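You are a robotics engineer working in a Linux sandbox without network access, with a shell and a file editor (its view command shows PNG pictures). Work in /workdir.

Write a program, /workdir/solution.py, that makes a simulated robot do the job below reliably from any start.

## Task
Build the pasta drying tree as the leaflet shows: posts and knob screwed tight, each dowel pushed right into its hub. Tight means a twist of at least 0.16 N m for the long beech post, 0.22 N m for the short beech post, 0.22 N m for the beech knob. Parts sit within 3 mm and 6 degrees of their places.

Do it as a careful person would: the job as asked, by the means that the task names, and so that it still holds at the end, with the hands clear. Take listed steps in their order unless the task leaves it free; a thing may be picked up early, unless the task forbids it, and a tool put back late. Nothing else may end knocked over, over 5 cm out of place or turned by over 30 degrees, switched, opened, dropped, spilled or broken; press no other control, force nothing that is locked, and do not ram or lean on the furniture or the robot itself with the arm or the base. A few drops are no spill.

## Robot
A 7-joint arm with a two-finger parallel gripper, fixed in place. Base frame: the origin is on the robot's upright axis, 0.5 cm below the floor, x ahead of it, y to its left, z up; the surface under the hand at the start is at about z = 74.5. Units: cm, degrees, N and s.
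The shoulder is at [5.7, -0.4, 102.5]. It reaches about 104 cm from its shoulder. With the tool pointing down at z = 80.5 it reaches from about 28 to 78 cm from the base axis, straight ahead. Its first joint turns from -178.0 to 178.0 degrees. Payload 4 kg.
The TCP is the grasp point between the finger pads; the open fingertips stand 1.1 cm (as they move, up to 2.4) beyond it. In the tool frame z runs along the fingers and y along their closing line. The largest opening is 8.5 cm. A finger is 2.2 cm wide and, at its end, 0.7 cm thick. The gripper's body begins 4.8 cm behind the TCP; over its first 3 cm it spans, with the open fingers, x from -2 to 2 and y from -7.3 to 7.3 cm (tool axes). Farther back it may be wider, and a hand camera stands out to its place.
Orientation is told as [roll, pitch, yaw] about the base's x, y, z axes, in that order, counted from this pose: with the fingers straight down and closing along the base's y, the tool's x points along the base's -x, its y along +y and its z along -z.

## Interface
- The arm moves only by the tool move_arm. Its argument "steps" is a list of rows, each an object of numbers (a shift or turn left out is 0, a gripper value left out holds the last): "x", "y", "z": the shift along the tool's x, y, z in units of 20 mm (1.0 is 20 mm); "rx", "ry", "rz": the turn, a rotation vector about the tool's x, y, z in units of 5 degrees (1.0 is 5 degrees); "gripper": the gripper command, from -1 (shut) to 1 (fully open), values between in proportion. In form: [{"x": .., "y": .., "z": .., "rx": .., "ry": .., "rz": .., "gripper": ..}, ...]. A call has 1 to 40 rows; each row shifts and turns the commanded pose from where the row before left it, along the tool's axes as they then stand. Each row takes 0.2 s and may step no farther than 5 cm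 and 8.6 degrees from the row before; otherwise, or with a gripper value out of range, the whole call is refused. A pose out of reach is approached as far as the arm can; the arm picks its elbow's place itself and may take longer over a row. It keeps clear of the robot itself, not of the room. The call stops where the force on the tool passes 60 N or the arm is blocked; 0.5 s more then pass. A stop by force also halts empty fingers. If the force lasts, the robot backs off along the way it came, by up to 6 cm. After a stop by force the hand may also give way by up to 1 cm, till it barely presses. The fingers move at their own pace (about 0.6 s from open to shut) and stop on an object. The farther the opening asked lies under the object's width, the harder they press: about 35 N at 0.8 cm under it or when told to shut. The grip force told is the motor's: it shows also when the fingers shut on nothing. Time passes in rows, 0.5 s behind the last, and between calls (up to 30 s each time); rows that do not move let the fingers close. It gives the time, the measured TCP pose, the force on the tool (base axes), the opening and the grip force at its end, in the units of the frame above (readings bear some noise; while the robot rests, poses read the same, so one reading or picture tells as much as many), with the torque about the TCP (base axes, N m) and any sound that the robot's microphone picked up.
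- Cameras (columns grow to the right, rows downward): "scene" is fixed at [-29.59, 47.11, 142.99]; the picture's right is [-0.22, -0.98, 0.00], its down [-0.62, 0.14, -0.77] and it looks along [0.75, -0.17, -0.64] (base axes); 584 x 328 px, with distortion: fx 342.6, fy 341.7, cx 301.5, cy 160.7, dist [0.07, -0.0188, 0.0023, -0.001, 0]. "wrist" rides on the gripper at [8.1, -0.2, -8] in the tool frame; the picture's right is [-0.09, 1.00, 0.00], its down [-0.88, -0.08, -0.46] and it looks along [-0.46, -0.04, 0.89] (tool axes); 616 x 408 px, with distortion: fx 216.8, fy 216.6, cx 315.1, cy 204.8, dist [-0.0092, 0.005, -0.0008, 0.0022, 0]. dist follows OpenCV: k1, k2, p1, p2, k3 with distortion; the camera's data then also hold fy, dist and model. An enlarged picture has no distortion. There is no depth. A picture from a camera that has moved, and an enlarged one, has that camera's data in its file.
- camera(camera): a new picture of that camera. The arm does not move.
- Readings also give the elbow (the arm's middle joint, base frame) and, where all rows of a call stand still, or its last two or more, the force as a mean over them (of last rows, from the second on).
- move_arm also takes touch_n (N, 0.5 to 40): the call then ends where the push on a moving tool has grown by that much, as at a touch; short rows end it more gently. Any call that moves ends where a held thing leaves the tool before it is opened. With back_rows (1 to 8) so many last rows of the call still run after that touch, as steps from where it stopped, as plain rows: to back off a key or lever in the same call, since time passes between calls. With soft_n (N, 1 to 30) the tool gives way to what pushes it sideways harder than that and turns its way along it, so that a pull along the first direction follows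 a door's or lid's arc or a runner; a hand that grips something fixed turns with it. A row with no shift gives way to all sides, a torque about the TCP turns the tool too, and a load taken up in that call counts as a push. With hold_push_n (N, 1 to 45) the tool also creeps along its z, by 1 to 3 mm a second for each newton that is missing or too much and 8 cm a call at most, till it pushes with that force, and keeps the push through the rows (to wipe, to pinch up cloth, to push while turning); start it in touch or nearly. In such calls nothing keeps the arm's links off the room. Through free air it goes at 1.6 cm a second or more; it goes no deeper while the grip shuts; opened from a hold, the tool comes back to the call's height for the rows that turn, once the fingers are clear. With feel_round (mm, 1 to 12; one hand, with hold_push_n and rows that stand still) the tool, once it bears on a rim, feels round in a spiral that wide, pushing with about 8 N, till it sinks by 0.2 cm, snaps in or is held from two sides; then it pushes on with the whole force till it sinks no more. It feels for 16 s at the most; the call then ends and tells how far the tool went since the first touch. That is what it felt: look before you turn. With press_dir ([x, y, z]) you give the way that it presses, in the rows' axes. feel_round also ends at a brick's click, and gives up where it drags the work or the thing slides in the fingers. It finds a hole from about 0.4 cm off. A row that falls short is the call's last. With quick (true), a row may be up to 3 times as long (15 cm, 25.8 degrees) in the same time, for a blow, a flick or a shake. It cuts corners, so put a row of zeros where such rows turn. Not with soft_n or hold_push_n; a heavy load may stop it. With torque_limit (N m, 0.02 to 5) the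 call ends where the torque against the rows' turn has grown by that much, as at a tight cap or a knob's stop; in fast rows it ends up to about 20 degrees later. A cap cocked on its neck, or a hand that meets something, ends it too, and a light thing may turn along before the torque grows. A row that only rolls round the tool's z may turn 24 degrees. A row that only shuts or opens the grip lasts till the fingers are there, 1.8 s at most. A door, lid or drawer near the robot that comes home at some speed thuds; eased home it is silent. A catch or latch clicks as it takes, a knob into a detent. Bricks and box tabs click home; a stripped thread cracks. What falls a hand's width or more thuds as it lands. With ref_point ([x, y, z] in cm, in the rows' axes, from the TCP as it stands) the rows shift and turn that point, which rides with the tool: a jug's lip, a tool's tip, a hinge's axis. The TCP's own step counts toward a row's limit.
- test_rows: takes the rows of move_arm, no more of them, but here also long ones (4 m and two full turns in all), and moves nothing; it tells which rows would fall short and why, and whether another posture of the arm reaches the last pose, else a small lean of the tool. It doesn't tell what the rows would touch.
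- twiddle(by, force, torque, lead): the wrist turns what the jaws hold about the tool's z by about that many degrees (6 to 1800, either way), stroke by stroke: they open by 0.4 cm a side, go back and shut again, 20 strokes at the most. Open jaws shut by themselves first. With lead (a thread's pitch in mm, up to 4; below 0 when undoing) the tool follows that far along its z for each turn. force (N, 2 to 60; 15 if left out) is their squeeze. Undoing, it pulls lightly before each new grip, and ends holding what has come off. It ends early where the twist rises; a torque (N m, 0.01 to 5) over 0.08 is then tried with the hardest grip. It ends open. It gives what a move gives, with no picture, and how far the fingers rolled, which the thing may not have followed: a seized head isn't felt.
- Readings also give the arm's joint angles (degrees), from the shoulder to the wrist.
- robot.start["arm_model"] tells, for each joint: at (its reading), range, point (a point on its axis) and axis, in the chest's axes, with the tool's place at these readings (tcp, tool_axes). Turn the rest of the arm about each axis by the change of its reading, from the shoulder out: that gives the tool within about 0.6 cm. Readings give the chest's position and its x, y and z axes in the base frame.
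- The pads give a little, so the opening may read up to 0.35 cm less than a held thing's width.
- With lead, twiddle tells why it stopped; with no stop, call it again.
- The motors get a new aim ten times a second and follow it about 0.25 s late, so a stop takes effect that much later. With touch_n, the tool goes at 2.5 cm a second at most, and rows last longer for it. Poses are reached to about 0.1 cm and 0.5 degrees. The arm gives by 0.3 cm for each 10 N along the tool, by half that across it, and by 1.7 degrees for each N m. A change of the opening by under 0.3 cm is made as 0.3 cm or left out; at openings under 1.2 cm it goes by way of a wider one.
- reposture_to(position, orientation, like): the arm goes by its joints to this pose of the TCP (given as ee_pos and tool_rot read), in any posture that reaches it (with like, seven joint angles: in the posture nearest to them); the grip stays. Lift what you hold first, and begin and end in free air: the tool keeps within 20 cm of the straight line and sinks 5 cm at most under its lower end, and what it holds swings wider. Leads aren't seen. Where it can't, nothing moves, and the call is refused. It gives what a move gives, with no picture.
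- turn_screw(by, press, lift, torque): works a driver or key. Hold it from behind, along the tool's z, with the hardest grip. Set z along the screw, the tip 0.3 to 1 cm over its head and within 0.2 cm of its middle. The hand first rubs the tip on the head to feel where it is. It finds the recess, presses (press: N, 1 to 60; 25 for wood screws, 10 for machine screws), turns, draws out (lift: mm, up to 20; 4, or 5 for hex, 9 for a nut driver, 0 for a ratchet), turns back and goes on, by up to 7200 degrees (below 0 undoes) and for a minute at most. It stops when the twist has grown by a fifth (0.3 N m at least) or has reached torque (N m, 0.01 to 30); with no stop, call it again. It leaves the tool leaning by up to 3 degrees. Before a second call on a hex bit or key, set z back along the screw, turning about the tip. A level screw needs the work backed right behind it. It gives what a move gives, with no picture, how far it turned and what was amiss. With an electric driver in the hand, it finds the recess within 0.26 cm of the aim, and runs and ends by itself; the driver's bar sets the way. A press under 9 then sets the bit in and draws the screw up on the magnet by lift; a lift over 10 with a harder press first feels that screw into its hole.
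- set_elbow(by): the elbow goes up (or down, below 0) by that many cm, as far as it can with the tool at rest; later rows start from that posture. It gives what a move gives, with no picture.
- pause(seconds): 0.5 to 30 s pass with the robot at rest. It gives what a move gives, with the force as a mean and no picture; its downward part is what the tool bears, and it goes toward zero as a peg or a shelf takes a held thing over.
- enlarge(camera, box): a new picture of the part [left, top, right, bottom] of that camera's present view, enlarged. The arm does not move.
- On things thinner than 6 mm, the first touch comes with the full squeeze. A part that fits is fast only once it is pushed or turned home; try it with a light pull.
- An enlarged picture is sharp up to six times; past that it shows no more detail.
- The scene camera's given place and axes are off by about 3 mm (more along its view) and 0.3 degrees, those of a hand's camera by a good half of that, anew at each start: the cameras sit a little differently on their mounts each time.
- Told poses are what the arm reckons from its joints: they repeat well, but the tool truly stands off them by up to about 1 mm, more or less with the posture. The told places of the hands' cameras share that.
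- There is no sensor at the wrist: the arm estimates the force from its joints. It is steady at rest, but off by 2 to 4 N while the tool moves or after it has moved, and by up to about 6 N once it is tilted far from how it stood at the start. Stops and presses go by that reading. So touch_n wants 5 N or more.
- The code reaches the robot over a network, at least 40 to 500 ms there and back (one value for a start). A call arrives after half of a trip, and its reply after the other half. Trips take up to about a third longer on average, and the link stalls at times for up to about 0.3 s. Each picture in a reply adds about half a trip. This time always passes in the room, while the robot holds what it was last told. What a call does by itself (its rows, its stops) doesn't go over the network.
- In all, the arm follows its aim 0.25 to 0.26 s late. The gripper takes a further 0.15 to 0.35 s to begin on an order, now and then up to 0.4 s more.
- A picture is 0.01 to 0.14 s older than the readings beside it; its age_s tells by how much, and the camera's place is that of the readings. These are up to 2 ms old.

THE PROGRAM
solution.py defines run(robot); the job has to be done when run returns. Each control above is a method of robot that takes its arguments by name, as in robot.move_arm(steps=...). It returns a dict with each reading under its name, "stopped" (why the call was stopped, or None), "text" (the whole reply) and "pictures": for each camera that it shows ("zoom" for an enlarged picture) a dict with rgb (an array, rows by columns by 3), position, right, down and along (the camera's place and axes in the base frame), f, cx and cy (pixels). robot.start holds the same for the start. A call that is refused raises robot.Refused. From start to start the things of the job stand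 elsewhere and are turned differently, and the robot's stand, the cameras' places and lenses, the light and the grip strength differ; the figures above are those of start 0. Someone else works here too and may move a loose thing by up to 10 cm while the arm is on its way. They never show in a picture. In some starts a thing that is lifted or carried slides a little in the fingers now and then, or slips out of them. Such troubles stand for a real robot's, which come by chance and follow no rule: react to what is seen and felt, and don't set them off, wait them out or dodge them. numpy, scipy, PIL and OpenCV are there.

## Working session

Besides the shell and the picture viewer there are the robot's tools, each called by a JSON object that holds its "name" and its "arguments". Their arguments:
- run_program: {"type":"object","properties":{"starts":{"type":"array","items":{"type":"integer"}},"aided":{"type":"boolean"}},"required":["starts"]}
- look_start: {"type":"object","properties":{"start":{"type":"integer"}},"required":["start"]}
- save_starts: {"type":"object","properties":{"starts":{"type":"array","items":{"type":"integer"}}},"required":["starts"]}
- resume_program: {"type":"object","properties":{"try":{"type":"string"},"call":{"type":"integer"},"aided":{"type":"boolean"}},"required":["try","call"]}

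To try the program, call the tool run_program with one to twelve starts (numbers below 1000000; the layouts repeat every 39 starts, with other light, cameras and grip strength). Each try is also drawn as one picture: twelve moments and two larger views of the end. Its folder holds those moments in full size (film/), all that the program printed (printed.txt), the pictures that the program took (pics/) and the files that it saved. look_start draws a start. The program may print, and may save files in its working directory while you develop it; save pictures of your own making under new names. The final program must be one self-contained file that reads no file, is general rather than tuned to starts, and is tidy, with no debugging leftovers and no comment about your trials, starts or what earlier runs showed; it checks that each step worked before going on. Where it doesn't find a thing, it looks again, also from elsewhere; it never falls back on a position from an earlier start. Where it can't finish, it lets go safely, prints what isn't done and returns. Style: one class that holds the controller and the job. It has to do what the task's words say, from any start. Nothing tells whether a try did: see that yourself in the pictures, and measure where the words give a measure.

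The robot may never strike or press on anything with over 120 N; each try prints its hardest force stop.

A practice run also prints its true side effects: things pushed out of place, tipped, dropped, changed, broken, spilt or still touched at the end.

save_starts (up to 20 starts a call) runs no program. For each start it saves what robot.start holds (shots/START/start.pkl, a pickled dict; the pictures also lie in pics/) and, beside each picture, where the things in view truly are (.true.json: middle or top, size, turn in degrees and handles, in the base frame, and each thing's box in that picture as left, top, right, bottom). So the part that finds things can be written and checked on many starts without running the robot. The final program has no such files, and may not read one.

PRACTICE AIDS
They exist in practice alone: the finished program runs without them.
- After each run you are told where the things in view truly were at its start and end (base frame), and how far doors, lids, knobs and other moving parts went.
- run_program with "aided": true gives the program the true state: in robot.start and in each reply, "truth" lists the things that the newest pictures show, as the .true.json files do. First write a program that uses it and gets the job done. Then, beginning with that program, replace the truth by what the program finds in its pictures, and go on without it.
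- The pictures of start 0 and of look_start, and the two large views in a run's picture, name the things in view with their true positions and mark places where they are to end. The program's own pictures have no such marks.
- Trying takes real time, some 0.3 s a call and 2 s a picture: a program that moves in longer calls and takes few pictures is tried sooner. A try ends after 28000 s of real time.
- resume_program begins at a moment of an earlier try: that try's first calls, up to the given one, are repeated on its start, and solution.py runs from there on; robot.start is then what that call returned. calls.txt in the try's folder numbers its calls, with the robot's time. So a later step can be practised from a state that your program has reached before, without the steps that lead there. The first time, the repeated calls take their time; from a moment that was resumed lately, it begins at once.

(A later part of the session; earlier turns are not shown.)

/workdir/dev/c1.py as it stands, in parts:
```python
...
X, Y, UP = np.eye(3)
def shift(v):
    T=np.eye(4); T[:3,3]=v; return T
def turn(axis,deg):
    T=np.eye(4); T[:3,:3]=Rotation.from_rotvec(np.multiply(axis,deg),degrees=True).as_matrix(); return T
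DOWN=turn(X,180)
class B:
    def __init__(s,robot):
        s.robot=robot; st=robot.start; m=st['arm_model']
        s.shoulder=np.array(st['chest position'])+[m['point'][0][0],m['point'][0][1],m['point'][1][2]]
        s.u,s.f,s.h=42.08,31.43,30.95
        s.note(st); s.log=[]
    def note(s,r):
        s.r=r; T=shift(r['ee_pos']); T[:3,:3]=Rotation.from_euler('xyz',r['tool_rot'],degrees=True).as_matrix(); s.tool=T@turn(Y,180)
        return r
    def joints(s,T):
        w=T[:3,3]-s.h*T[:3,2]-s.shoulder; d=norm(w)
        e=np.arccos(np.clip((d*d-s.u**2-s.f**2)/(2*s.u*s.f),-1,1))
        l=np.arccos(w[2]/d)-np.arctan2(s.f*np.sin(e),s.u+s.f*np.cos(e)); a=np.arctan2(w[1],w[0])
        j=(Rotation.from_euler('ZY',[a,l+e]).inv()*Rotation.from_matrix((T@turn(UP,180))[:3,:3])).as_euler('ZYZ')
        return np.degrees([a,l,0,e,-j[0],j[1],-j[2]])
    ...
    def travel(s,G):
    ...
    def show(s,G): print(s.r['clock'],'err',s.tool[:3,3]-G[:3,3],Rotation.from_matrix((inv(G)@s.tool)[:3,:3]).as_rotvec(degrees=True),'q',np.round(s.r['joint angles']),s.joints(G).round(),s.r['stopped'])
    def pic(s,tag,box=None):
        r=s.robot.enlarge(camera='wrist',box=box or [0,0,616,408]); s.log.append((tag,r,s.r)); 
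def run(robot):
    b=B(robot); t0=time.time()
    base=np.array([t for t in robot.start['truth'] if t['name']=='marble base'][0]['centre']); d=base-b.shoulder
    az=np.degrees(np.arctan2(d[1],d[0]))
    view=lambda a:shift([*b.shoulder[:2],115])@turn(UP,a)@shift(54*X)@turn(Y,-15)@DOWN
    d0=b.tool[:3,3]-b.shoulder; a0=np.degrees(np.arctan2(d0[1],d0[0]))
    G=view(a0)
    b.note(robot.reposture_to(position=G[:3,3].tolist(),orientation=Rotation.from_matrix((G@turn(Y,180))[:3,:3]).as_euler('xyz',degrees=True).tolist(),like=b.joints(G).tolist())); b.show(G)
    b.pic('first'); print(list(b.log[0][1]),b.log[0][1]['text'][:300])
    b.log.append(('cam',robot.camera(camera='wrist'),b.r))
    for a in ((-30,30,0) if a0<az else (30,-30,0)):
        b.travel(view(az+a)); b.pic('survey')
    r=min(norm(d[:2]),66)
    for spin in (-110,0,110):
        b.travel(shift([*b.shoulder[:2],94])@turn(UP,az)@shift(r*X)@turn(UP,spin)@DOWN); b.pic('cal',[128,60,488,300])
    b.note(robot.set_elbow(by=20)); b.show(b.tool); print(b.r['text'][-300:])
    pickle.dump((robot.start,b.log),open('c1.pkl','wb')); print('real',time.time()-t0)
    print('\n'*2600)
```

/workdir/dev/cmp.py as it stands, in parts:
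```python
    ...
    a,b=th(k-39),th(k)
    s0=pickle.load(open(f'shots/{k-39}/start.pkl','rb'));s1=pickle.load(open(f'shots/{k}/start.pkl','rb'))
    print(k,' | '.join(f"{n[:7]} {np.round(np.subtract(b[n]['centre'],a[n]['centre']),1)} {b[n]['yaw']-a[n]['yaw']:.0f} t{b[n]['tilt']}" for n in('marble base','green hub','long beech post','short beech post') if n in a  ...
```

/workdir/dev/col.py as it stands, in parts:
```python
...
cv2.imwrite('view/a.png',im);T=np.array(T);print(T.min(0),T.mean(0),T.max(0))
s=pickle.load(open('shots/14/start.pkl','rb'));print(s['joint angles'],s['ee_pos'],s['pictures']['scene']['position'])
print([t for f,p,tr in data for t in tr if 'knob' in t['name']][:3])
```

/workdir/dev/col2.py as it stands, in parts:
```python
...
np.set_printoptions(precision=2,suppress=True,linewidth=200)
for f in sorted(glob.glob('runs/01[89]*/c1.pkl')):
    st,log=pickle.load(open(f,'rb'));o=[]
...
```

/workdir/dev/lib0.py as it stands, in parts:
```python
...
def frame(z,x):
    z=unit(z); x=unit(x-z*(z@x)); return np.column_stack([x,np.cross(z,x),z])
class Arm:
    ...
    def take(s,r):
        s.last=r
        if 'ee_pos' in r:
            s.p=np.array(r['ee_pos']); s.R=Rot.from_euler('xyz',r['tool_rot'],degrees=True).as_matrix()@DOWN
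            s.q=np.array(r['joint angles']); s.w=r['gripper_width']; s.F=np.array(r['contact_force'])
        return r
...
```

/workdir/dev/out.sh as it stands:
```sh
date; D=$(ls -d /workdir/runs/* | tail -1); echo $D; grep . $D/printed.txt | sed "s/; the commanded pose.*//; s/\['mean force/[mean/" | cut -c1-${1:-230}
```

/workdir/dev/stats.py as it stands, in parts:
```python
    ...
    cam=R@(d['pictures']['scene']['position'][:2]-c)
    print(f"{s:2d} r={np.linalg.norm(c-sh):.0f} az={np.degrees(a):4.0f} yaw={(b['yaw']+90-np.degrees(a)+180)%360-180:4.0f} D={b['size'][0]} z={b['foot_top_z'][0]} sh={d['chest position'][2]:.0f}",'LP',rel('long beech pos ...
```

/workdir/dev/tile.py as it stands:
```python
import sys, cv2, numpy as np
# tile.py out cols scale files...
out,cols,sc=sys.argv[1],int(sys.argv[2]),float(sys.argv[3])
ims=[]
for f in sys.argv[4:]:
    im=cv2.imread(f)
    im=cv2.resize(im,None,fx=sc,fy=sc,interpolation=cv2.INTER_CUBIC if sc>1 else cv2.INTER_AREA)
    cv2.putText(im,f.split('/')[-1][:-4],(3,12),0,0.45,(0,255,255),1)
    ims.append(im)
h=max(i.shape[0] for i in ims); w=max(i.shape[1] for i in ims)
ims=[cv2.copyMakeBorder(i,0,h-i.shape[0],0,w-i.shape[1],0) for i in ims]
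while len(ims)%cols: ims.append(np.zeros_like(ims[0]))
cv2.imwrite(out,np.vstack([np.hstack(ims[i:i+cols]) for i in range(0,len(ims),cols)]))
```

```bash
cd /workdir && python - <<'E'
s=open('dev/c1.py').read().split('def run')[0]
open('dev/libB.py','w').write(s)
open('solution.py','w').write(s+'''
def run(robot):
    robot.start.setdefault('arm_model',{'point':[[6,0,0],[0,0,0]]}); robot.start.update({k:v for k,v in robot.pause(seconds=.5).items()})
    b=B(robot); A=np.array([51.72,-4.5,0]); Z=73.97
    w=robot.camera(camera='wrist')['pictures']['wrist']; C=shift(w['position']); C[:3,:3]=np.column_stack([w['right'],w['down'],w['along']]); M=inv(b.tool)@C
    def zoom(tag,P,rad):
        d=(inv(b.tool@M)@np.r_[P,1])[:3]; u=w['cx']+w['f']*d[0]/d[2]; v=w['cy']+w['f']*d[1]/d[2]; h=w['f']*rad/d[2]
        b.pic(tag,[float(x) for x in(u-h,v-h,u+h,v+h)])
    def rep(G):
        b.note(robot.reposture_to(position=G[:3,3].tolist(),orientation=Rotation.from_matrix((G@turn(Y,180))[:3,:3]).as_euler('xyz',degrees=True).tolist(),like=b.joints(G).tolist())); b.show(G)
    b.note(robot.move_arm(steps=[{'gripper':1}]))
    b.travel(shift([0,0,115-b.tool[2,3]])@b.tool)
    rep(shift([45,-22,117])@DOWN)
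    for az in (75,115):
      for h in ((29.5,26,18,14,5) if az==75 else (5,14,18,26,29.5)):
        lean=88 if h>10 else 70
        G=shift(A+(Z+max(h-7,7))*UP)@turn(UP,az)@shift(-13*X)@turn(Y,-lean)@DOWN
        if az==75 and h==29.5: b.travel(shift(8*UP-5*Y)@G)
        b.travel(G); zoom('h%g'%h,A+(Z+h-1)*UP,4.5)
    b.travel(shift(10*UP-8*Y)@b.tool)
    b.travel(shift([33,-34,88])@turn(UP,-20)@DOWN); zoom('dowel',[37,-34,76],9); zoom('tip',[45,-34.3,76],2.5)
    b.travel(shift([37,-29,86])@turn(UP,-102)@DOWN); zoom('dowel',[37,-34,76],6.5); zoom('tip',[45,-34.3,76],2.5)
    pickle.dump((robot.start,b.log),open('c1.pkl','wb'))
    print('\\n'*2600)
''')
E
```

```text
(no output)
```

{"name": "resume_program", "arguments": {"try": "014_start5", "call": 185, "aided": true}}

```text
start 5: the program crashed; ended at 554 s after 22 calls; force stops 0; side effects: none; picture: runs/020_start5/film.png
truly, at the start (base frame, cm): marble base middle [52.0, -4.9, 75.7], turned -88.0 degrees; green hub middle [42.7, -15.9, 75.4], turned -150.0 degrees; short dowel middle [48.7, 37.5, 75.9], turned -77.0 degrees; short dowel middle [49.5, 34.3, 75.9], turned -77.0 degrees; short dowel middle [50.2, 31.3, 75.9], turned -77.0 degrees; short dowel middle [50.9, 28.4, 75.9], turned -77.0 degrees; short dowel middle [51.6, 25.4, 75.9], turned -77.0 degrees; red hub middle [30.7, 13.4, 75.4], turned 98.0 degrees; long dowel middle [37.5, -32.7, 75.9], turned -102.0 degrees; long dowel middle [36.8, -35.7, 75.9], turned -102.0 degrees; long dowel middle [36.2, -38.7, 75.9], turned -102.0 degrees; long dowel middle [35.5, -41.7, 75.9], turned -102.0 degrees; long dowel middle [34.9, -44.7, 75.9], turned -102.0 degrees; long dowel middle [34.2, -47.9, 75.9], turned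 -102.0 degrees; long beech post middle [53.6, -24.5, 75.7], turned -20.0 degrees; short beech post middle [52.6, 10.8, 75.7], turned -19.0 degrees
truly, at the end (base frame, cm): marble base middle [51.7, -4.5, 75.7], turned -90.0 degrees; green hub middle [51.8, -4.5, 89.5], turned -159.0 degrees; short dowel middle [48.7, 37.5, 75.9], turned -77.0 degrees; short dowel middle [49.5, 34.3, 75.9], turned -77.0 degrees; short dowel middle [50.2, 31.3, 75.9], turned -77.0 degrees; short dowel middle [50.9, 28.4, 75.9], turned -77.0 degrees; short dowel middle [51.6, 25.4, 75.9], turned -77.0 degrees; red hub middle [51.7, -4.5, 99.4], turned -27.0 degrees; long dowel middle [37.5, -32.7, 75.9], turned -102.0 degrees; long dowel middle [36.8, -35.7, 75.9], turned -102.0 degrees; long dowel middle [36.2, -38.7, 75.9], turned -102.0 degrees; long dowel middle [35.5, -41.7, 75.9], turned -102.0 degrees; long dowel middle [34.9, -44.7, 75.9], turned -102.0 degrees; long dowel middle [34.2, -47.9, 75.9], turned -102.0 degrees; long beech post middle [51.7, -4.5, 84.0], turned -173.0 degrees; short beech post middle [51.7, -4.5, 96.2], turned -83.0 degrees
529.5 err [-0.03 -0.01 -0.01] [-0. -0. -0.] q [-5. 20.  2. 62. -1. 97.  7.] [-6. 20.  0. 62. -0. 97.  6.] None
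531.6 err [-0.02 -0.02  0.01] [0.1 0.  0.1] q [-29.  19.   1.  60.  -1. 101.  30.] [-29.  19.   0.  60.   0. 101.  29.] None
537.5 err [-0.02 -0.02 -0.05] [ 0.11 -0.07  0.33] q [-70.  64. -31.  64. -44. 108. 123.] [-57.  60.   0.  65. -61. 122. 134.] None
539.4 err [ 0.06 -0.   -0.02] [ 0.09  0.15 -0.44] q [-69.  68. -30.  75. -41.  98. 134.] [-54.  63.   0.  76. -57. 113. 147.] None
541.2 err [0.01 0.02 0.01] [0.   0.01 0.23] q [-68.  72. -29.  74. -39.  97. 136.] [-54.  67.   0.  75. -57. 111. 149.] None
543.4 err [ 0.   -0.09  0.02] [-0.   -0.09 -0.2 ] q [-67.  80. -28.  69. -36.  95. 140.] [-54.  76.   0.  70. -55. 108. 153.] None
545.2 err [-0.01  0.04  0.01] [-0.   -0.09 -0.2 ] q [-66.  85. -26.  66. -35.  95. 143.] [-54.  81.   0.  67. -55. 107. 154.] None
547.5 err [-0.04 -0.   -0.01] [-0.09  0.11  0.61] q [-64.  72. -22.  76. -32.  82. 141.] [-52.  69.   0.  77. -48.  92. 153.] None
551.1 err [-1.99 -0.09  0.78] [-14.28   2.24   2.66] q [-48.  93. -48.  24.  -5. 118. 125.] [-34.  98.   0.   0. -47. 138. 130.] None
552.5 err [-2.11  0.23  0.87] [-14.58 -14.86   0.03] q [-49.  95. -58.  25.   2. 117. 123.] [-35. 105.   0.   0. -64. 146. 120.] None
554.1 err [-1.96  0.94 -2.06] [-14.6  -13.45   0.03] q [-50.  96. -68.  27.  10. 117. 118.] [-35. 102.   0.   0. -67. 147. 115.] None
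Traceback (most recent call last):
  File "solution.py", line 60, in run
    b.travel(G); zoom('h%g'%h,A+(Z+h-1)*UP,4.5)
                 ~~~~^^^^^^^^^^^^^^^^^^^^^^^^^^
  File "solution.py", line 49, in zoom
    b.pic(tag,[float(x) for x in(u-h,v-h,u+h,v+h)])
    ~~~~~^^^^^^^^^^^^^^^^^^^^^^^^^^^^^^^^^^^^^^^^^^
  File "solution.py", line 41, in pic
    r=s.robot.enlarge(camera='wrist',box=box or [0,0,616,408]); s.log.append((tag,r,s.r));
Refused: -6.252250590378004 is not a number from 0 to 408
```

```bash
cd /workdir && sh dev/out.sh 160; D=$(ls -d runs/* | tail -1); python dev/tile.py view/a.png 3 1 $(ls $D/pics/*zoom.png | tail -14 | sed -n '1,5p;11,14p')
```

```text
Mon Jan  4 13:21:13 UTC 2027
/workdir/runs/020_start5
529.5 err [-0.03 -0.01 -0.01] [-0. -0. -0.] q [-5. 20.  2. 62. -1. 97.  7.] [-6. 20.  0. 62. -0. 97.  6.] None
531.6 err [-0.02 -0.02  0.01] [0.1 0.  0.1] q [-29.  19.   1.  60.  -1. 101.  30.] [-29.  19.   0.  60.   0. 101.  29.] None
537.5 err [-0.02 -0.02 -0.05] [ 0.11 -0.07  0.33] q [-70.  64. -31.  64. -44. 108. 123.] [-57.  60.   0.  65. -61. 122. 134.] None
539.4 err [ 0.06 -0.   -0.02] [ 0.09  0.15 -0.44] q [-69.  68. -30.  75. -41.  98. 134.] [-54.  63.   0.  76. -57. 113. 147.] None
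541.2 err [0.01 0.02 0.01] [0.   0.01 0.23] q [-68.  72. -29.  74. -39.  97. 136.] [-54.  67.   0.  75. -57. 111. 149.] None
543.4 err [ 0.   -0.09  0.02] [-0.   -0.09 -0.2 ] q [-67.  80. -28.  69. -36.  95. 140.] [-54.  76.   0.  70. -55. 108. 153.] None
545.2 err [-0.01  0.04  0.01] [-0.   -0.09 -0.2 ] q [-66.  85. -26.  66. -35.  95. 143.] [-54.  81.   0.  67. -55. 107. 154.] None
547.5 err [-0.04 -0.   -0.01] [-0.09  0.11  0.61] q [-64.  72. -22.  76. -32.  82. 141.] [-52.  69.   0.  77. -48.  92. 153.] None
551.1 err [-1.99 -0.09  0.78] [-14.28   2.24   2.66] q [-48.  93. -48.  24.  -5. 118. 125.] [-34.  98.   0.   0. -47. 138. 130.] None
552.5 err [-2.11  0.23  0.87] [-14.58 -14.86   0.03] q [-49.  95. -58.  25.   2. 117. 123.] [-35. 105.   0.   0. -64. 146. 120.] None
554.1 err [-1.96  0.94 -2.06] [-14.6  -13.45   0.03] q [-50.  96. -68.  27.  10. 117. 118.] [-35. 102.   0.   0. -67. 147. 115.] None
Traceback (most recent call last):
  File "solution.py", line 60, in run
    b.travel(G); zoom('h%g'%h,A+(Z+h-1)*UP,4.5)
                 ~~~~^^^^^^^^^^^^^^^^^^^^^^^^^^
  File "solution.py", line 49, in zoom
    b.pic(tag,[float(x) for x in(u-h,v-h,u+h,v+h)])
    ~~~~~^^^^^^^^^^^^^^^^^^^^^^^^^^^^^^^^^^^^^^^^^^
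  File "solution.py", line 41, in pic
    r=s.robot.enlarge(camera='wrist',box=box or [0,0,616,408]); s.log.append((tag,r,s.r));
Refused: -6.252250590378004 is not a number from 0 to 408
```

View /workdir/view/a.png

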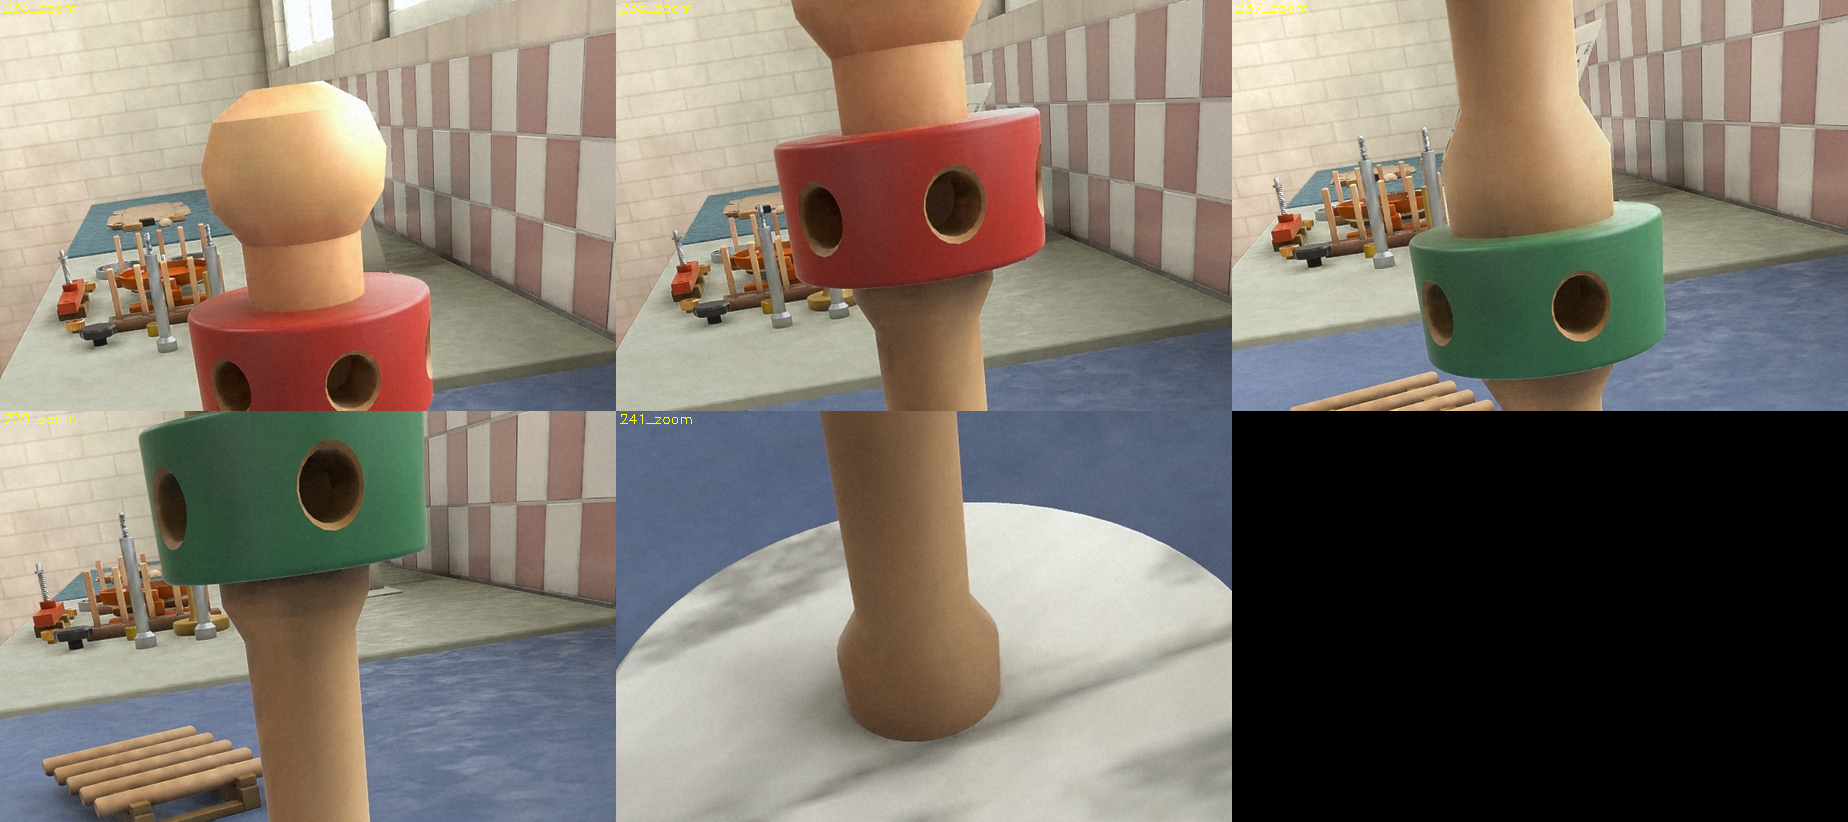

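```bash
cd /workdir && cat > dev/rect.py <<'E'
import json,numpy as np,cv2
S=.959;Z=73.97;A=np.array([51.72,-4.5,0]);ims=[]
for n,h0 in((233,26.5),(235,22.5),(237,14.5),(239,11.5)):
    f=f'runs/020_start5/pics/{n}_zoom';p={k:np.array(v) for k,v in json.load(open(f+'.json')).items()};im=cv2.imread(f+'.png')
    d=A-p['position'];d[2]=0;d/=np.linalg.norm(d);s=np.cross(d,[0,0,1])
    x,h=np.meshgrid(np.arange(-3.5,3.5,1/64),np.arange(h0+7,h0,-1/64))
    P=A+S*x[...,None]*s+(Z+S*h)[...,None]*[0,0,1]-p['position'];z=P@p['along']
    o=cv2.remap(im,np.float32(p['cx']+p['f']*(P@p['right'])/z),np.float32(p['cy']+p['f']*(P@p['down'])/z),1)
    g=o.copy()
    for k in range(15):
        cv2.line(g,(k*32,0),(k*32,448),(0,0,0) if k%2 else (255,255,255));cv2.line(g,(0,k*32),(448,k*32),(0,0,0) if k%2 else (255,255,255))
    o=cv2.addWeighted(o,.7,g,.3,0)
    for k in range(1,15,2): cv2.putText(o,'%g'%(h0+7-k/2),(0,k*32),0,.4,(0,0,0));cv2.putText(o,'%g'%(k/2-3.5),(k*32,10),0,.4,(0,0,0))
    ims.append(o)
cv2.imwrite('view/a.png',np.hstack(ims))
E
python dev/rect.py
```

```text
(no output)
```

View /workdir/view/a.png

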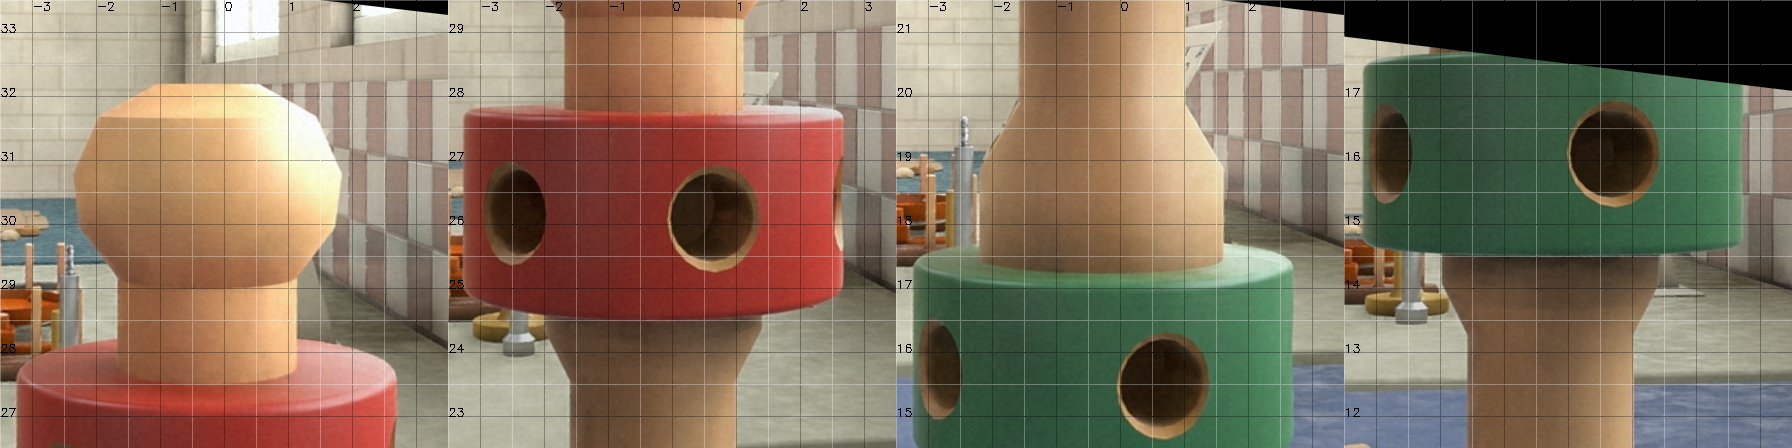

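```bash
cd /workdir
cat > dev/hand.py <<'E'
import pickle,numpy as np,cv2
from scipy.spatial.transform import Rotation as Rot
DOWN=np.diag([-1.,1,-1]);c=[]
for k in range(58):
    s=pickle.load(open(f'shots/{k}/start.pkl','rb'));p=s['pictures']['scene']
    R=Rot.from_euler('xyz',s['tool_rot'],degrees=True).as_matrix()@DOWN
    d=R.T@(np.array(s['ee_pos'])+[0,0,12]-p['position']);n=np.linalg.norm(d);d/=n
    for ax in (0,1):
        a,z=np.meshgrid(np.arange(-14,14,1/11),np.arange(-28,4,1/11))
        P=s['ee_pos']+a[...,None]*R[:,ax]+z[...,None]*R[:,2]-p['position'];A=np.array([p['right'],p['down'],p['along']])
        uv=cv2.projectPoints(P.reshape(-1,3)@A.T,np.zeros(3),np.zeros(3),np.array([[p['f'],0,p['cx']],[0,p['fy'],p['cy']],[0,0,1]]),p['dist'])[0].reshape(*a.shape,2).astype(np.float32)
        o=cv2.remap(p['rgb'][...,::-1].copy(),uv,None,2)
        if (o[80:].sum(2)==0).mean()<.05:
            for v in range(-25,15,5):
                cv2.putText(o,str(v),(int((v+14)*11),350),0,.35,(0,0,255));cv2.putText(o,str(v),(0,int((v+28)*11)),0,.35,(0,0,255))
                for w in range(-25,15,5): cv2.circle(o,(int((v+14)*11),int((w+28)*11)),1,(0,0,255))
            c.append((ax,abs(d[1-ax])-n/600,o))
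rows=[np.hstack([o for a,q,o in sorted([x for x in c if x[0]==ax],key=lambda x:-x[1])[:5]]) for ax in(0,1)]
cv2.imwrite('view/a.png',np.vstack(rows))
E
python dev/hand.py
```

```text
(no output)
```

View /workdir/view/a.png

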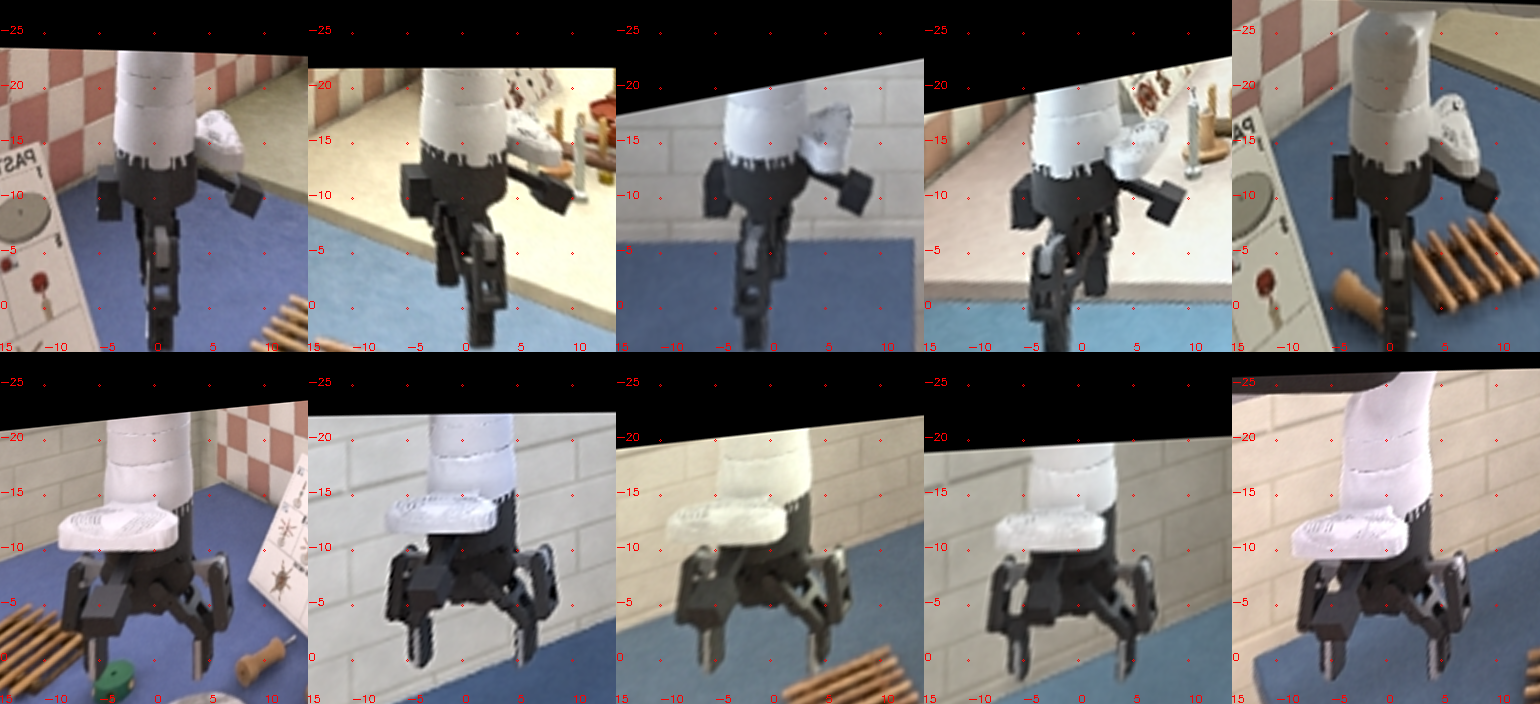

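```bash
cd /workdir; cat > dev/lag.py <<'E'
import pickle,glob,numpy as np
exec(open('dev/libB.py').read())
def cam(p):
    C=shift(p['position']); C[:3,:3]=np.column_stack([p['right'],p['down'],p['along']]); return C
def tool(r):
    T=shift(r['ee_pos']); T[:3,:3]=Rotation.from_euler('xyz',r['tool_rot'],degrees=True).as_matrix(); return T@turn(Y,180)
for f in sorted(glob.glob('runs/01[89]*/c1.pkl'))[:4]:
    st,log=pickle.load(open(f,'rb'));M=inv(tool(st))@cam(st['pictures']['wrist'])
    L=[l[:62] for l in open(f.replace('c1.pkl','printed.txt')) if 'err' in l]
    for (tag,r,m),l in zip([x for x in log if x[0]!='cam'],L):
        T=cam(r['pictures']['zoom'])@inv(M);D=inv(tool(m))@T
        print(l,'| later',T[:3,3]-tool(m)[:3,3],Rotation.from_matrix(D[:3,:3]).as_rotvec(degrees=True))
E
python dev/lag.py
```

```text
8.2 err [ 0.01 -0.01  0.03] [-0.02  0.2  -0.3 ] q [ 2. 20. -2. | later [-0.   -0.01 -0.01] [ 0.08 -0.01 -0.03]
11.0 err [0.   0.14 0.  ] [-0.2  -0.    0.39] q [11. 21. -6. 6 | later [ 0.03 -0.01 -0.03] [ 0.13 -0.01 -0.  ]
16.8 err [-0.1  -0.18  0.32] [ 0.28 -0.1  -0.28] q [ 58.  22.  | later [ 0.05  0.02 -0.05] [ 0.07  0.07 -0.01]
20.6 err [ 0.07 -0.13 -0.06] [0.35 0.   0.2 ] q [ 34.  21. -17 | later [-0.03  0.04 -0.02] [ 0.01  0.07 -0.07]
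27.1 err [-0.03 -0.01 -0.03] [0.3 0.2 0.3] q [  48.   45.    8 | later [ 0.01 -0.01 -0.  ] [ 0.09 -0.07 -0.09]
33.6 err [ 0.05 -0.03 -0.03] [ 0.1   0.1  -0.19] q [ 37.  46.  | later [ 0.01  0.01 -0.01] [ 0.06  0.05 -0.03]
40.2 err [ 0.03 -0.03 -0.05] [ 0.4  -0.2   0.21] q [ 29.  50.  | later [0.01 0.   0.02] [-0.04  0.06 -0.05]
6.1 err [0.   0.03 0.03] [ 0.09 -0.1   0.04] q [74. 20.  2. 64 | later [-0.04 -0.01 -0.  ] [ 0.04 -0.06  0.02]
8.4 err [-0.1   0.   -0.02] [-0.3   0.1   0.02] q [85. 20. -4. | later [-0.01 -0.    0.  ] [ 0.07 -0.03  0.04]
13.8 err [ 0.12  0.04 -0.17] [-0.05 -0.3  -0.18] q [37. 21. 16 | later [-0.01  0.04  0.03] [ 0.06 -0.13  0.01]
17.3 err [0.03 0.15 0.15] [-0.03  0.1   0.11] q [61. 20.  6. 6 | later [-0.05 -0.01  0.01] [-0.02 -0.07  0.04]
23.3 err [ 0.01 -0.02 -0.05] [ 0.2  -0.1  -0.18] q [ 72.  41.  | later [-0.01  0.01 -0.01] [-0.03 -0.09 -0.01]
29.3 err [0.03 0.   0.01] [ 0.   -0.1   0.32] q [58. 39.  2. 6 | later [-0.03  0.02 -0.02] [ 0.   -0.04 -0.03]
35.4 err [0.02 0.   0.01] [ 0.2  -0.   -0.08] q [ 45.  42. -24 | later [-0.01 -0.01 -0.  ] [-0.03 -0.03 -0.01]
8.3 err [-0.01  0.04  0.05] [-0.2   0.1   0.01] q [ 5. 20. -2. | later [ 0.02  0.01 -0.03] [-0.07  0.02  0.  ]
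9.7 err [ 0.01  0.01 -0.03] [ 0.19 -0.1   0.03] q [ 6. 21. -4. | later [ 0.   -0.01 -0.04] [-0.07  0.01 -0.  ]
15.2 err [-0.05 -0.04 -0.04] [-0.13  0.   -0.26] q [ 54.  22.  | later [ 0.01 -0.01 -0.02] [-0.01  0.03  0.04]
18.7 err [-0.04 -0.14 -0.05] [0.39 0.   0.03] q [ 30.  21. -14 | later [ 0.02 -0.    0.02] [-0.03  0.   -0.02]
24.8 err [ 0.09 -0.08 -0.01] [-0.2   0.2   0.23] q [  44.   42 | later [-0.    0.03 -0.02] [-0.01  0.01 -0.02]
30.9 err [ 0.01 -0.05 -0.03] [-0.3   0.3   0.03] q [ 32.  43.  | later [-0.02 -0.01 -0.01] [-0.08  0.02 -0.01]
36.9 err [-0.03  0.   -0.02] [-0.1   0.1   0.23] q [ 21.  48.  | later [ 0.   -0.   -0.02] [-0.04 -0.06 -0.04]
7.8 err [0.01 0.02 0.03] [-0.   -0.1   0.01] q [32. 20.  2. 64 | later [-0.04  0.02 -0.03] [0.09 0.06 0.07]
9.7 err [ 0.01 -0.01 -0.02] [ 0.12 -0.1  -0.07] q [26. 20.  5. | later [-0.06  0.04  0.01] [ 0.17  0.02 -0.01]
15.3 err [-0.03  0.07 -0.2 ] [-0.28 -0.1  -0.07] q [ 72.  22.  | later [-0.05  0.    0.02] [0.06 0.08 0.04]
18.7 err [ 0.07 -0.06  0.01] [0.37 0.   0.12] q [47. 21. -9. 6 | later [-0.03  0.02 -0.02] [0.03 0.09 0.01]
24.8 err [ 0.13  0.02 -0.04] [ 0.2   0.2  -0.17] q [  61.   37 | later [0.01 0.01 0.05] [ 0.08  0.01 -0.01]
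30.9 err [ 0.02 -0.04  0.01] [-0.1  -0.1   0.13] q [ 46.  38.  | later [-0.04 -0.   -0.01] [0.09 0.09 0.09]
36.9 err [0.02 0.   0.02] [-0.2  -0.1   0.03] q [ 33.  43. -40 | later [ 0.   -0.02 -0.  ] [-0.01  0.05  0.09]
```

```bash
mkdir -p /workdir/dev && cd /workdir && cat > dev/main.py <<'E'
"""Builds the pasta drying tree.

Every part is a solid of revolution. The hand camera finds the parts by colour in a top-down map
and then places them exactly by fitting their outlines to the colour edges in its pictures.
Poses are 4 x 4 matrices in the base frame (cm); a part's origin is its foot, its z is its axis.
"""
from types import SimpleNamespace as Record

import cv2
import numpy as np
from numpy.linalg import inv, norm
from scipy import ndimage
from scipy.spatial.transform import Rotation

X, Y, Z = np.eye(3)
HIDDEN, TABLE, GREY, WOOD, RED, GREEN = range(6)


def post_profile(length):
    return [(0, 1.9), (1.6, 1.9), (2.6, 1.3), (length - 1.4, 1.3), (length - 0.6, 1.7), (length, 1.7)]


def rod_profile(length, radius, chamfer):
    return [(0, radius - chamfer), (chamfer, radius), (length - chamfer, radius), (length, radius - chamfer)]


def shape(colour, profile, stud=0.0, holes=0, top_grip=None, side_grips=()):
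    """A kind of part at nominal size: (height, radius) corners and the heights at which it is gripped."""
    return Record(colour=colour, profile=np.array([(0, 0), *profile, (profile[-1][0], 0)], float),
                  stud=stud, holes=holes, top_grip=top_grip, side_grips=side_grips)


SHAPES = {
    "base": shape(GREY, rod_profile(2.2, 8.5, 0.15), stud=1.2, top_grip=3.2),
    "green hub": shape(GREEN, rod_profile(2.8, 2.94, 0.1), holes=5, top_grip=1.9, side_grips=[1.6]),
    "red hub": shape(RED, rod_profile(2.8, 2.94, 0.1), holes=6, top_grip=1.9, side_grips=[1.6]),
    "long post": shape(WOOD, post_profile(12.5), stud=3.8, top_grip=11.7, side_grips=[6.8]),
    "short post": shape(WOOD, post_profile(7.5), stud=3.8, top_grip=6.7, side_grips=[4.35]),
    "long dowel": shape(WOOD, rod_profile(16.5, 0.6, 0.12), side_grips=[5.7, 7.0]),
    "short dowel": shape(WOOD, rod_profile(11.5, 0.6, 0.12), side_grips=[6.9]),
    "knob": shape(WOOD, [(0, 1.4), (1.35, 1.4), (2.15, 1.95), (2.95, 2.1), (3.85, 1.75), (4.25, 1.05), (4.35, 0.6)],
                  top_grip=2.7, side_grips=[2.9]),
}
TRUNK = ("long post", "green hub", "short post", "red hub", "knob")
BRANCHES = (("short dowel", "green hub"), ("long dowel", "red hub"))
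HOLE_RADIUS, HOLE_DEPTH, RACK_HEIGHT = 0.7, 1.8, 2.0
THREAD_LEAD, TIGHT = 1.25, 0.33

UPPER_ARM, FOREARM, HAND = 42.08, 31.43, 30.95
REACH = 72.2
MAP_CELL, MAP_CELLS = 0.3, 450
ATTEMPTS = 5


def shift(vector):
    vector = np.asarray(vector, float)
    pose = np.tile(np.eye(4), vector.shape[:-1] + (1, 1))
    pose[..., :3, 3] = vector
    return pose


def turn(axis, degrees=1.0):
    vector = np.multiply.outer(np.asarray(degrees, float), axis)
    pose = shift(np.zeros_like(vector))
    matrices = Rotation.from_rotvec(vector.reshape(-1, 3), degrees=True).as_matrix()
    pose[..., :3, :3] = matrices.reshape(vector.shape + (3,))
    return pose


def turning(pose):
    """The rotation vector of a pose, in degrees."""
    return Rotation.from_matrix(pose[..., :3, :3]).as_rotvec(degrees=True)


def apply(pose, points):
    if np.ndim(points) == 1:
        return pose[..., :3, :3] @ points + pose[..., :3, 3]
    return points @ pose[..., :3, :3].swapaxes(-1, -2) + pose[..., None, :3, 3]


def unit(vectors):
    return vectors / np.maximum(norm(vectors, axis=-1, keepdims=True), 1e-9)


def bearing(vector):
    return np.degrees(np.arctan2(vector[..., 1], vector[..., 0]))


def excess(value, limit):
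    return np.maximum(value - limit, 0)


def fingertip(opening):
    """How far the fingertips stand beyond the TCP."""
    return 2.4 - 1.3 * (max(opening, 0) / 8.5) ** 2.4


def gaps(points, cylinders):
    """Signed distances from points to cylinders given as rows of foot, axis, length and radius."""
    foot, axis, length, radius = cylinders[:, :3], cylinders[:, 3:6], cylinders[:, 6], cylinders[:, 7]
    along = points @ axis.T - (foot * axis).sum(1)
    squared = (points ** 2).sum(-1, keepdims=True) - 2 * points @ foot.T + (foot ** 2).sum(1)
    beside = np.sqrt(excess(squared, along ** 2)) - radius
    beyond = np.maximum(-along, along - length)
    return np.hypot(excess(beside, 0), excess(beyond, 0)) + np.minimum(np.maximum(beside, beyond), 0)


def paced(poses_at, pace):
    """Rows along a path (a function of 0..1), at most pace cm each, that start and end gently."""
    fine = np.linspace(0, 1, 30)
    poses = poses_at(fine)
    steps = inv(poses[:-1]) @ poses[1:]
    effort = np.cumsum(np.maximum(norm(steps[:, :3, 3], axis=1) / pace, norm(turning(steps), axis=1) / 7) + 1e-6)
    count = int(np.ceil(effort[-1])) + 2
    speed = np.minimum(np.minimum(np.arange(1, count + 1), np.arange(count, 0, -1)), 3)
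    return poses_at(np.interp(np.cumsum(speed) / speed.sum() * effort[-1], np.r_[0, effort], fine))


class TreeBuilder:
    """The arm's controller, its vision and the job. A step that goes wrong raises RuntimeError."""

    def __init__(self, robot):
        self.robot = robot
        start = robot.start
        points = np.array(start["arm_model"]["point"])
        self.shoulder = np.array(start["chest position"]) + [*points[0, :2], points[1, 2]]
        self.held = self.in_hand = None
        self.read(start)
        self.aim = self.tool
        self.lens = start["pictures"]["wrist"]
        self.mount = inv(self.tool) @ self.camera_pose(self.lens)
        self.mount_error = np.eye(4)
        self.neutral = np.array([0.02, -0.03])
        self.scale = 1.0
        self.table = 74.5
        self.ahead = bearing(self.tool[:3, 3] - self.shoulder)
        self.tree = []
        self.loose = []
        self.racks = []
        self.walls = np.empty((0, 8))
        self.ground = None
        self.unscrewed = None

    # ---------------------------------------------------------------- parts

    def profile(self, kind):
        return SHAPES[kind].profile.T * self.scale

    def size(self, kind):
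        """Length, radius and stud length."""
        heights, radii = self.profile(kind)
        return heights[-1], radii.max(), SHAPES[kind].stud * self.scale

    def middle(self, part):
        return apply(part.pose, self.size(part.kind)[0] / 2 * Z)

    def mounted(self, kind):
        return next(part for part in self.tree if part.kind == kind)

    def cylinders(self, parts):
        rows = []
        for part in parts:
            length, radius, stud = self.size(part.kind)
            rows.append([*part.pose[:3, 3], *part.pose[:3, 2], length, radius])
            if stud:
                rows.append([*apply(part.pose, length * Z), *part.pose[:3, 2], stud, 0.4])
        return np.reshape(rows, (-1, 8))

    def balls(self, kind):
        """Spheres (centre, radius) along a part's axis that roughly fill it."""
        length, radius, stud = self.size(kind)
        inset = min(radius, length / 2)
        body = np.linspace(inset, length - inset, int(length / 1.2) + 1)
        return np.array([(0, 0, h, radius) for h in body] + [(0, 0, length + h, 0.4) for h in np.arange(0.5, stud)])

    def lying(self, kind, spot, heading, floor):
        """The pose in which a part rests on its side with its middle over spot."""
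        heights, radii = self.profile(kind)
        fine = np.linspace(0, heights[-1], 50)
        balance = np.average(fine, weights=np.interp(fine, heights[1:-1], radii[1:-1]) ** 2)
        tilts = np.radians(np.arange(-15, 15, 0.1))[:, None]
        lifts = (radii * np.cos(tilts) - (heights - balance) * np.sin(tilts)).max(1)
        tilt = tilts[lifts.argmin(), 0]
        level = floor + lifts.min() + (heights[-1] / 2 - balance) * np.sin(tilt)
        return (shift([*spot[:2], level]) @ turn(Z, heading) @ turn(Y, 90 - np.degrees(tilt))
                @ shift(-heights[-1] / 2 * Z))

    def socket(self, hub, hole, out=0.0):
        """The pose of a dowel that is so far short of home in a hole; its x points up."""
        length, radius, _ = self.size(hub.kind)
        return (hub.pose @ turn(Z, hole * 360 / SHAPES[hub.kind].holes)
                @ shift([radius - HOLE_DEPTH * self.scale + out, 0, length / 2]) @ turn(Y, 90) @ turn(Z, 180))

    # ---------------------------------------------------------------- arm model

    def wrist(self, poses):
        return poses[..., :3, 3] - HAND * poses[..., :3, 2] - self.shoulder

    def joints(self, poses):
        """Joint angles with the elbow straight up."""
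        wrist = self.wrist(poses)
        span = norm(wrist, axis=-1)
        elbow = np.arccos(np.clip((span ** 2 - UPPER_ARM ** 2 - FOREARM ** 2) / (2 * UPPER_ARM * FOREARM), -1, 1))
        lift = np.arccos(wrist[..., 2] / span) - np.arctan2(FOREARM * np.sin(elbow), UPPER_ARM + FOREARM * np.cos(elbow))
        swing, lift, elbow = bearing(wrist), np.degrees(lift), np.degrees(elbow)
        hand = turn(Y, -lift - elbow) @ turn(Z, -swing) @ poses
        bend = np.degrees(np.arccos(np.clip(hand[..., 2, 2], -1, 1)))
        return np.stack([swing, lift, 0 * lift, elbow, -bearing(hand[..., :3, 2]), bend, bearing(hand[..., 2, :3])], -1)

    def pose_at(self, joints):
        swing, lift, _, elbow, twist, bend, roll = joints.T
        return (shift(self.shoulder) @ turn(Z, swing) @ turn(Y, lift) @ shift(UPPER_ARM * Z) @ turn(Y, elbow)
                @ shift(FOREARM * Z) @ turn(Z, -twist) @ turn(Y, bend) @ shift(HAND * Z) @ turn(Z, 180 - roll))

    def strain(self, poses):
        """A cost that is small in easy postures and above 1 where the arm cannot follow."""
        span = norm(self.wrist(poses), axis=-1)
        twist, bend, roll = np.moveaxis(np.abs(self.joints(poses))[..., 4:], -1, 0)
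        roll_limit = np.interp(span, [58, 70], [180, 166])
        hard = (4 * excess(span, REACH) + excess(29, span) + excess(bend, 112) / 2 + excess(25, bend) / 4
                + excess(twist, 125) / 10 + excess(roll, roll_limit) / 2)
        return hard + excess(span, 66) / 60 + excess(roll, 90) / 400 + roll / 4000

    def within_reach(self, pose):
        """The pose, drawn level toward the shoulder as far as the arm's length demands."""
        wrist = self.wrist(pose)
        allowed = np.sqrt(max(REACH ** 2 - wrist[2] ** 2, 100))
        return shift(-unit(wrist * [1, 1, 0]) * excess(norm(wrist[:2]), allowed)) @ pose

    def hand_balls(self, opening):
        """Spheres (centre, radius) in the tool frame that fill the hand and what it holds."""
        half, tip = opening / 2, fingertip(opening)
        side = np.array([(0.75, half + 0.35, tip - 0.35, 0.35), (-0.75, half + 0.35, tip - 0.35, 0.35),
                         (0, half + 0.7, tip - 2, 1), (0, half + 1.2, tip - 3.8, 1.3), (0, half + 1.6, tip - 5.5, 1.7),
                         (0, 3.6 + opening / 5, -6.5, 2), (0, 1.5, -7, 2.2), (5.8, 3.3, -15, 2.2)])
        centre = [(0, 0, -h, 3.8) for h in (11, 13, 15, 18, 21, 24)] + [(0, 0, -28, 4.8), (0, 0, -32, 4.8)]
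        fittings = [(8.4, 0, -9.8, 2.3), (5.8, 0, -14.5, 2.4), (-4.1, 0, -9.5, 1.4), (-4.1, 0, -11.5, 1.4)]
        balls = np.vstack([side, side * [1, -1, 1, 1], centre, fittings])
        if self.held:
            load = self.balls(self.held.kind)
            balls = np.vstack([balls, np.column_stack([apply(self.in_hand, load[:, :3]), load[:, 3]])])
        return balls

    def clearances(self, poses, opening, ignore=None):
        """For each pose, the hand's distance from each obstacle."""
        parts = [part for part in self.tree + self.loose if part is not ignore]
        fixtures = [[0, 0, self.table - 50, *Z, 50, 300], [*self.shoulder[:2], 0, *Z, self.shoulder[2] + 6, 11]]
        obstacles = np.vstack([self.cylinders(parts), fixtures, self.walls])
        balls = self.hand_balls(opening)
        return np.array([(gaps(apply(pose, balls[:, :3]), obstacles) - balls[:, 3:]).min(0) for pose in poses])

    def awkwardness(self, poses, opening, ignore=None):
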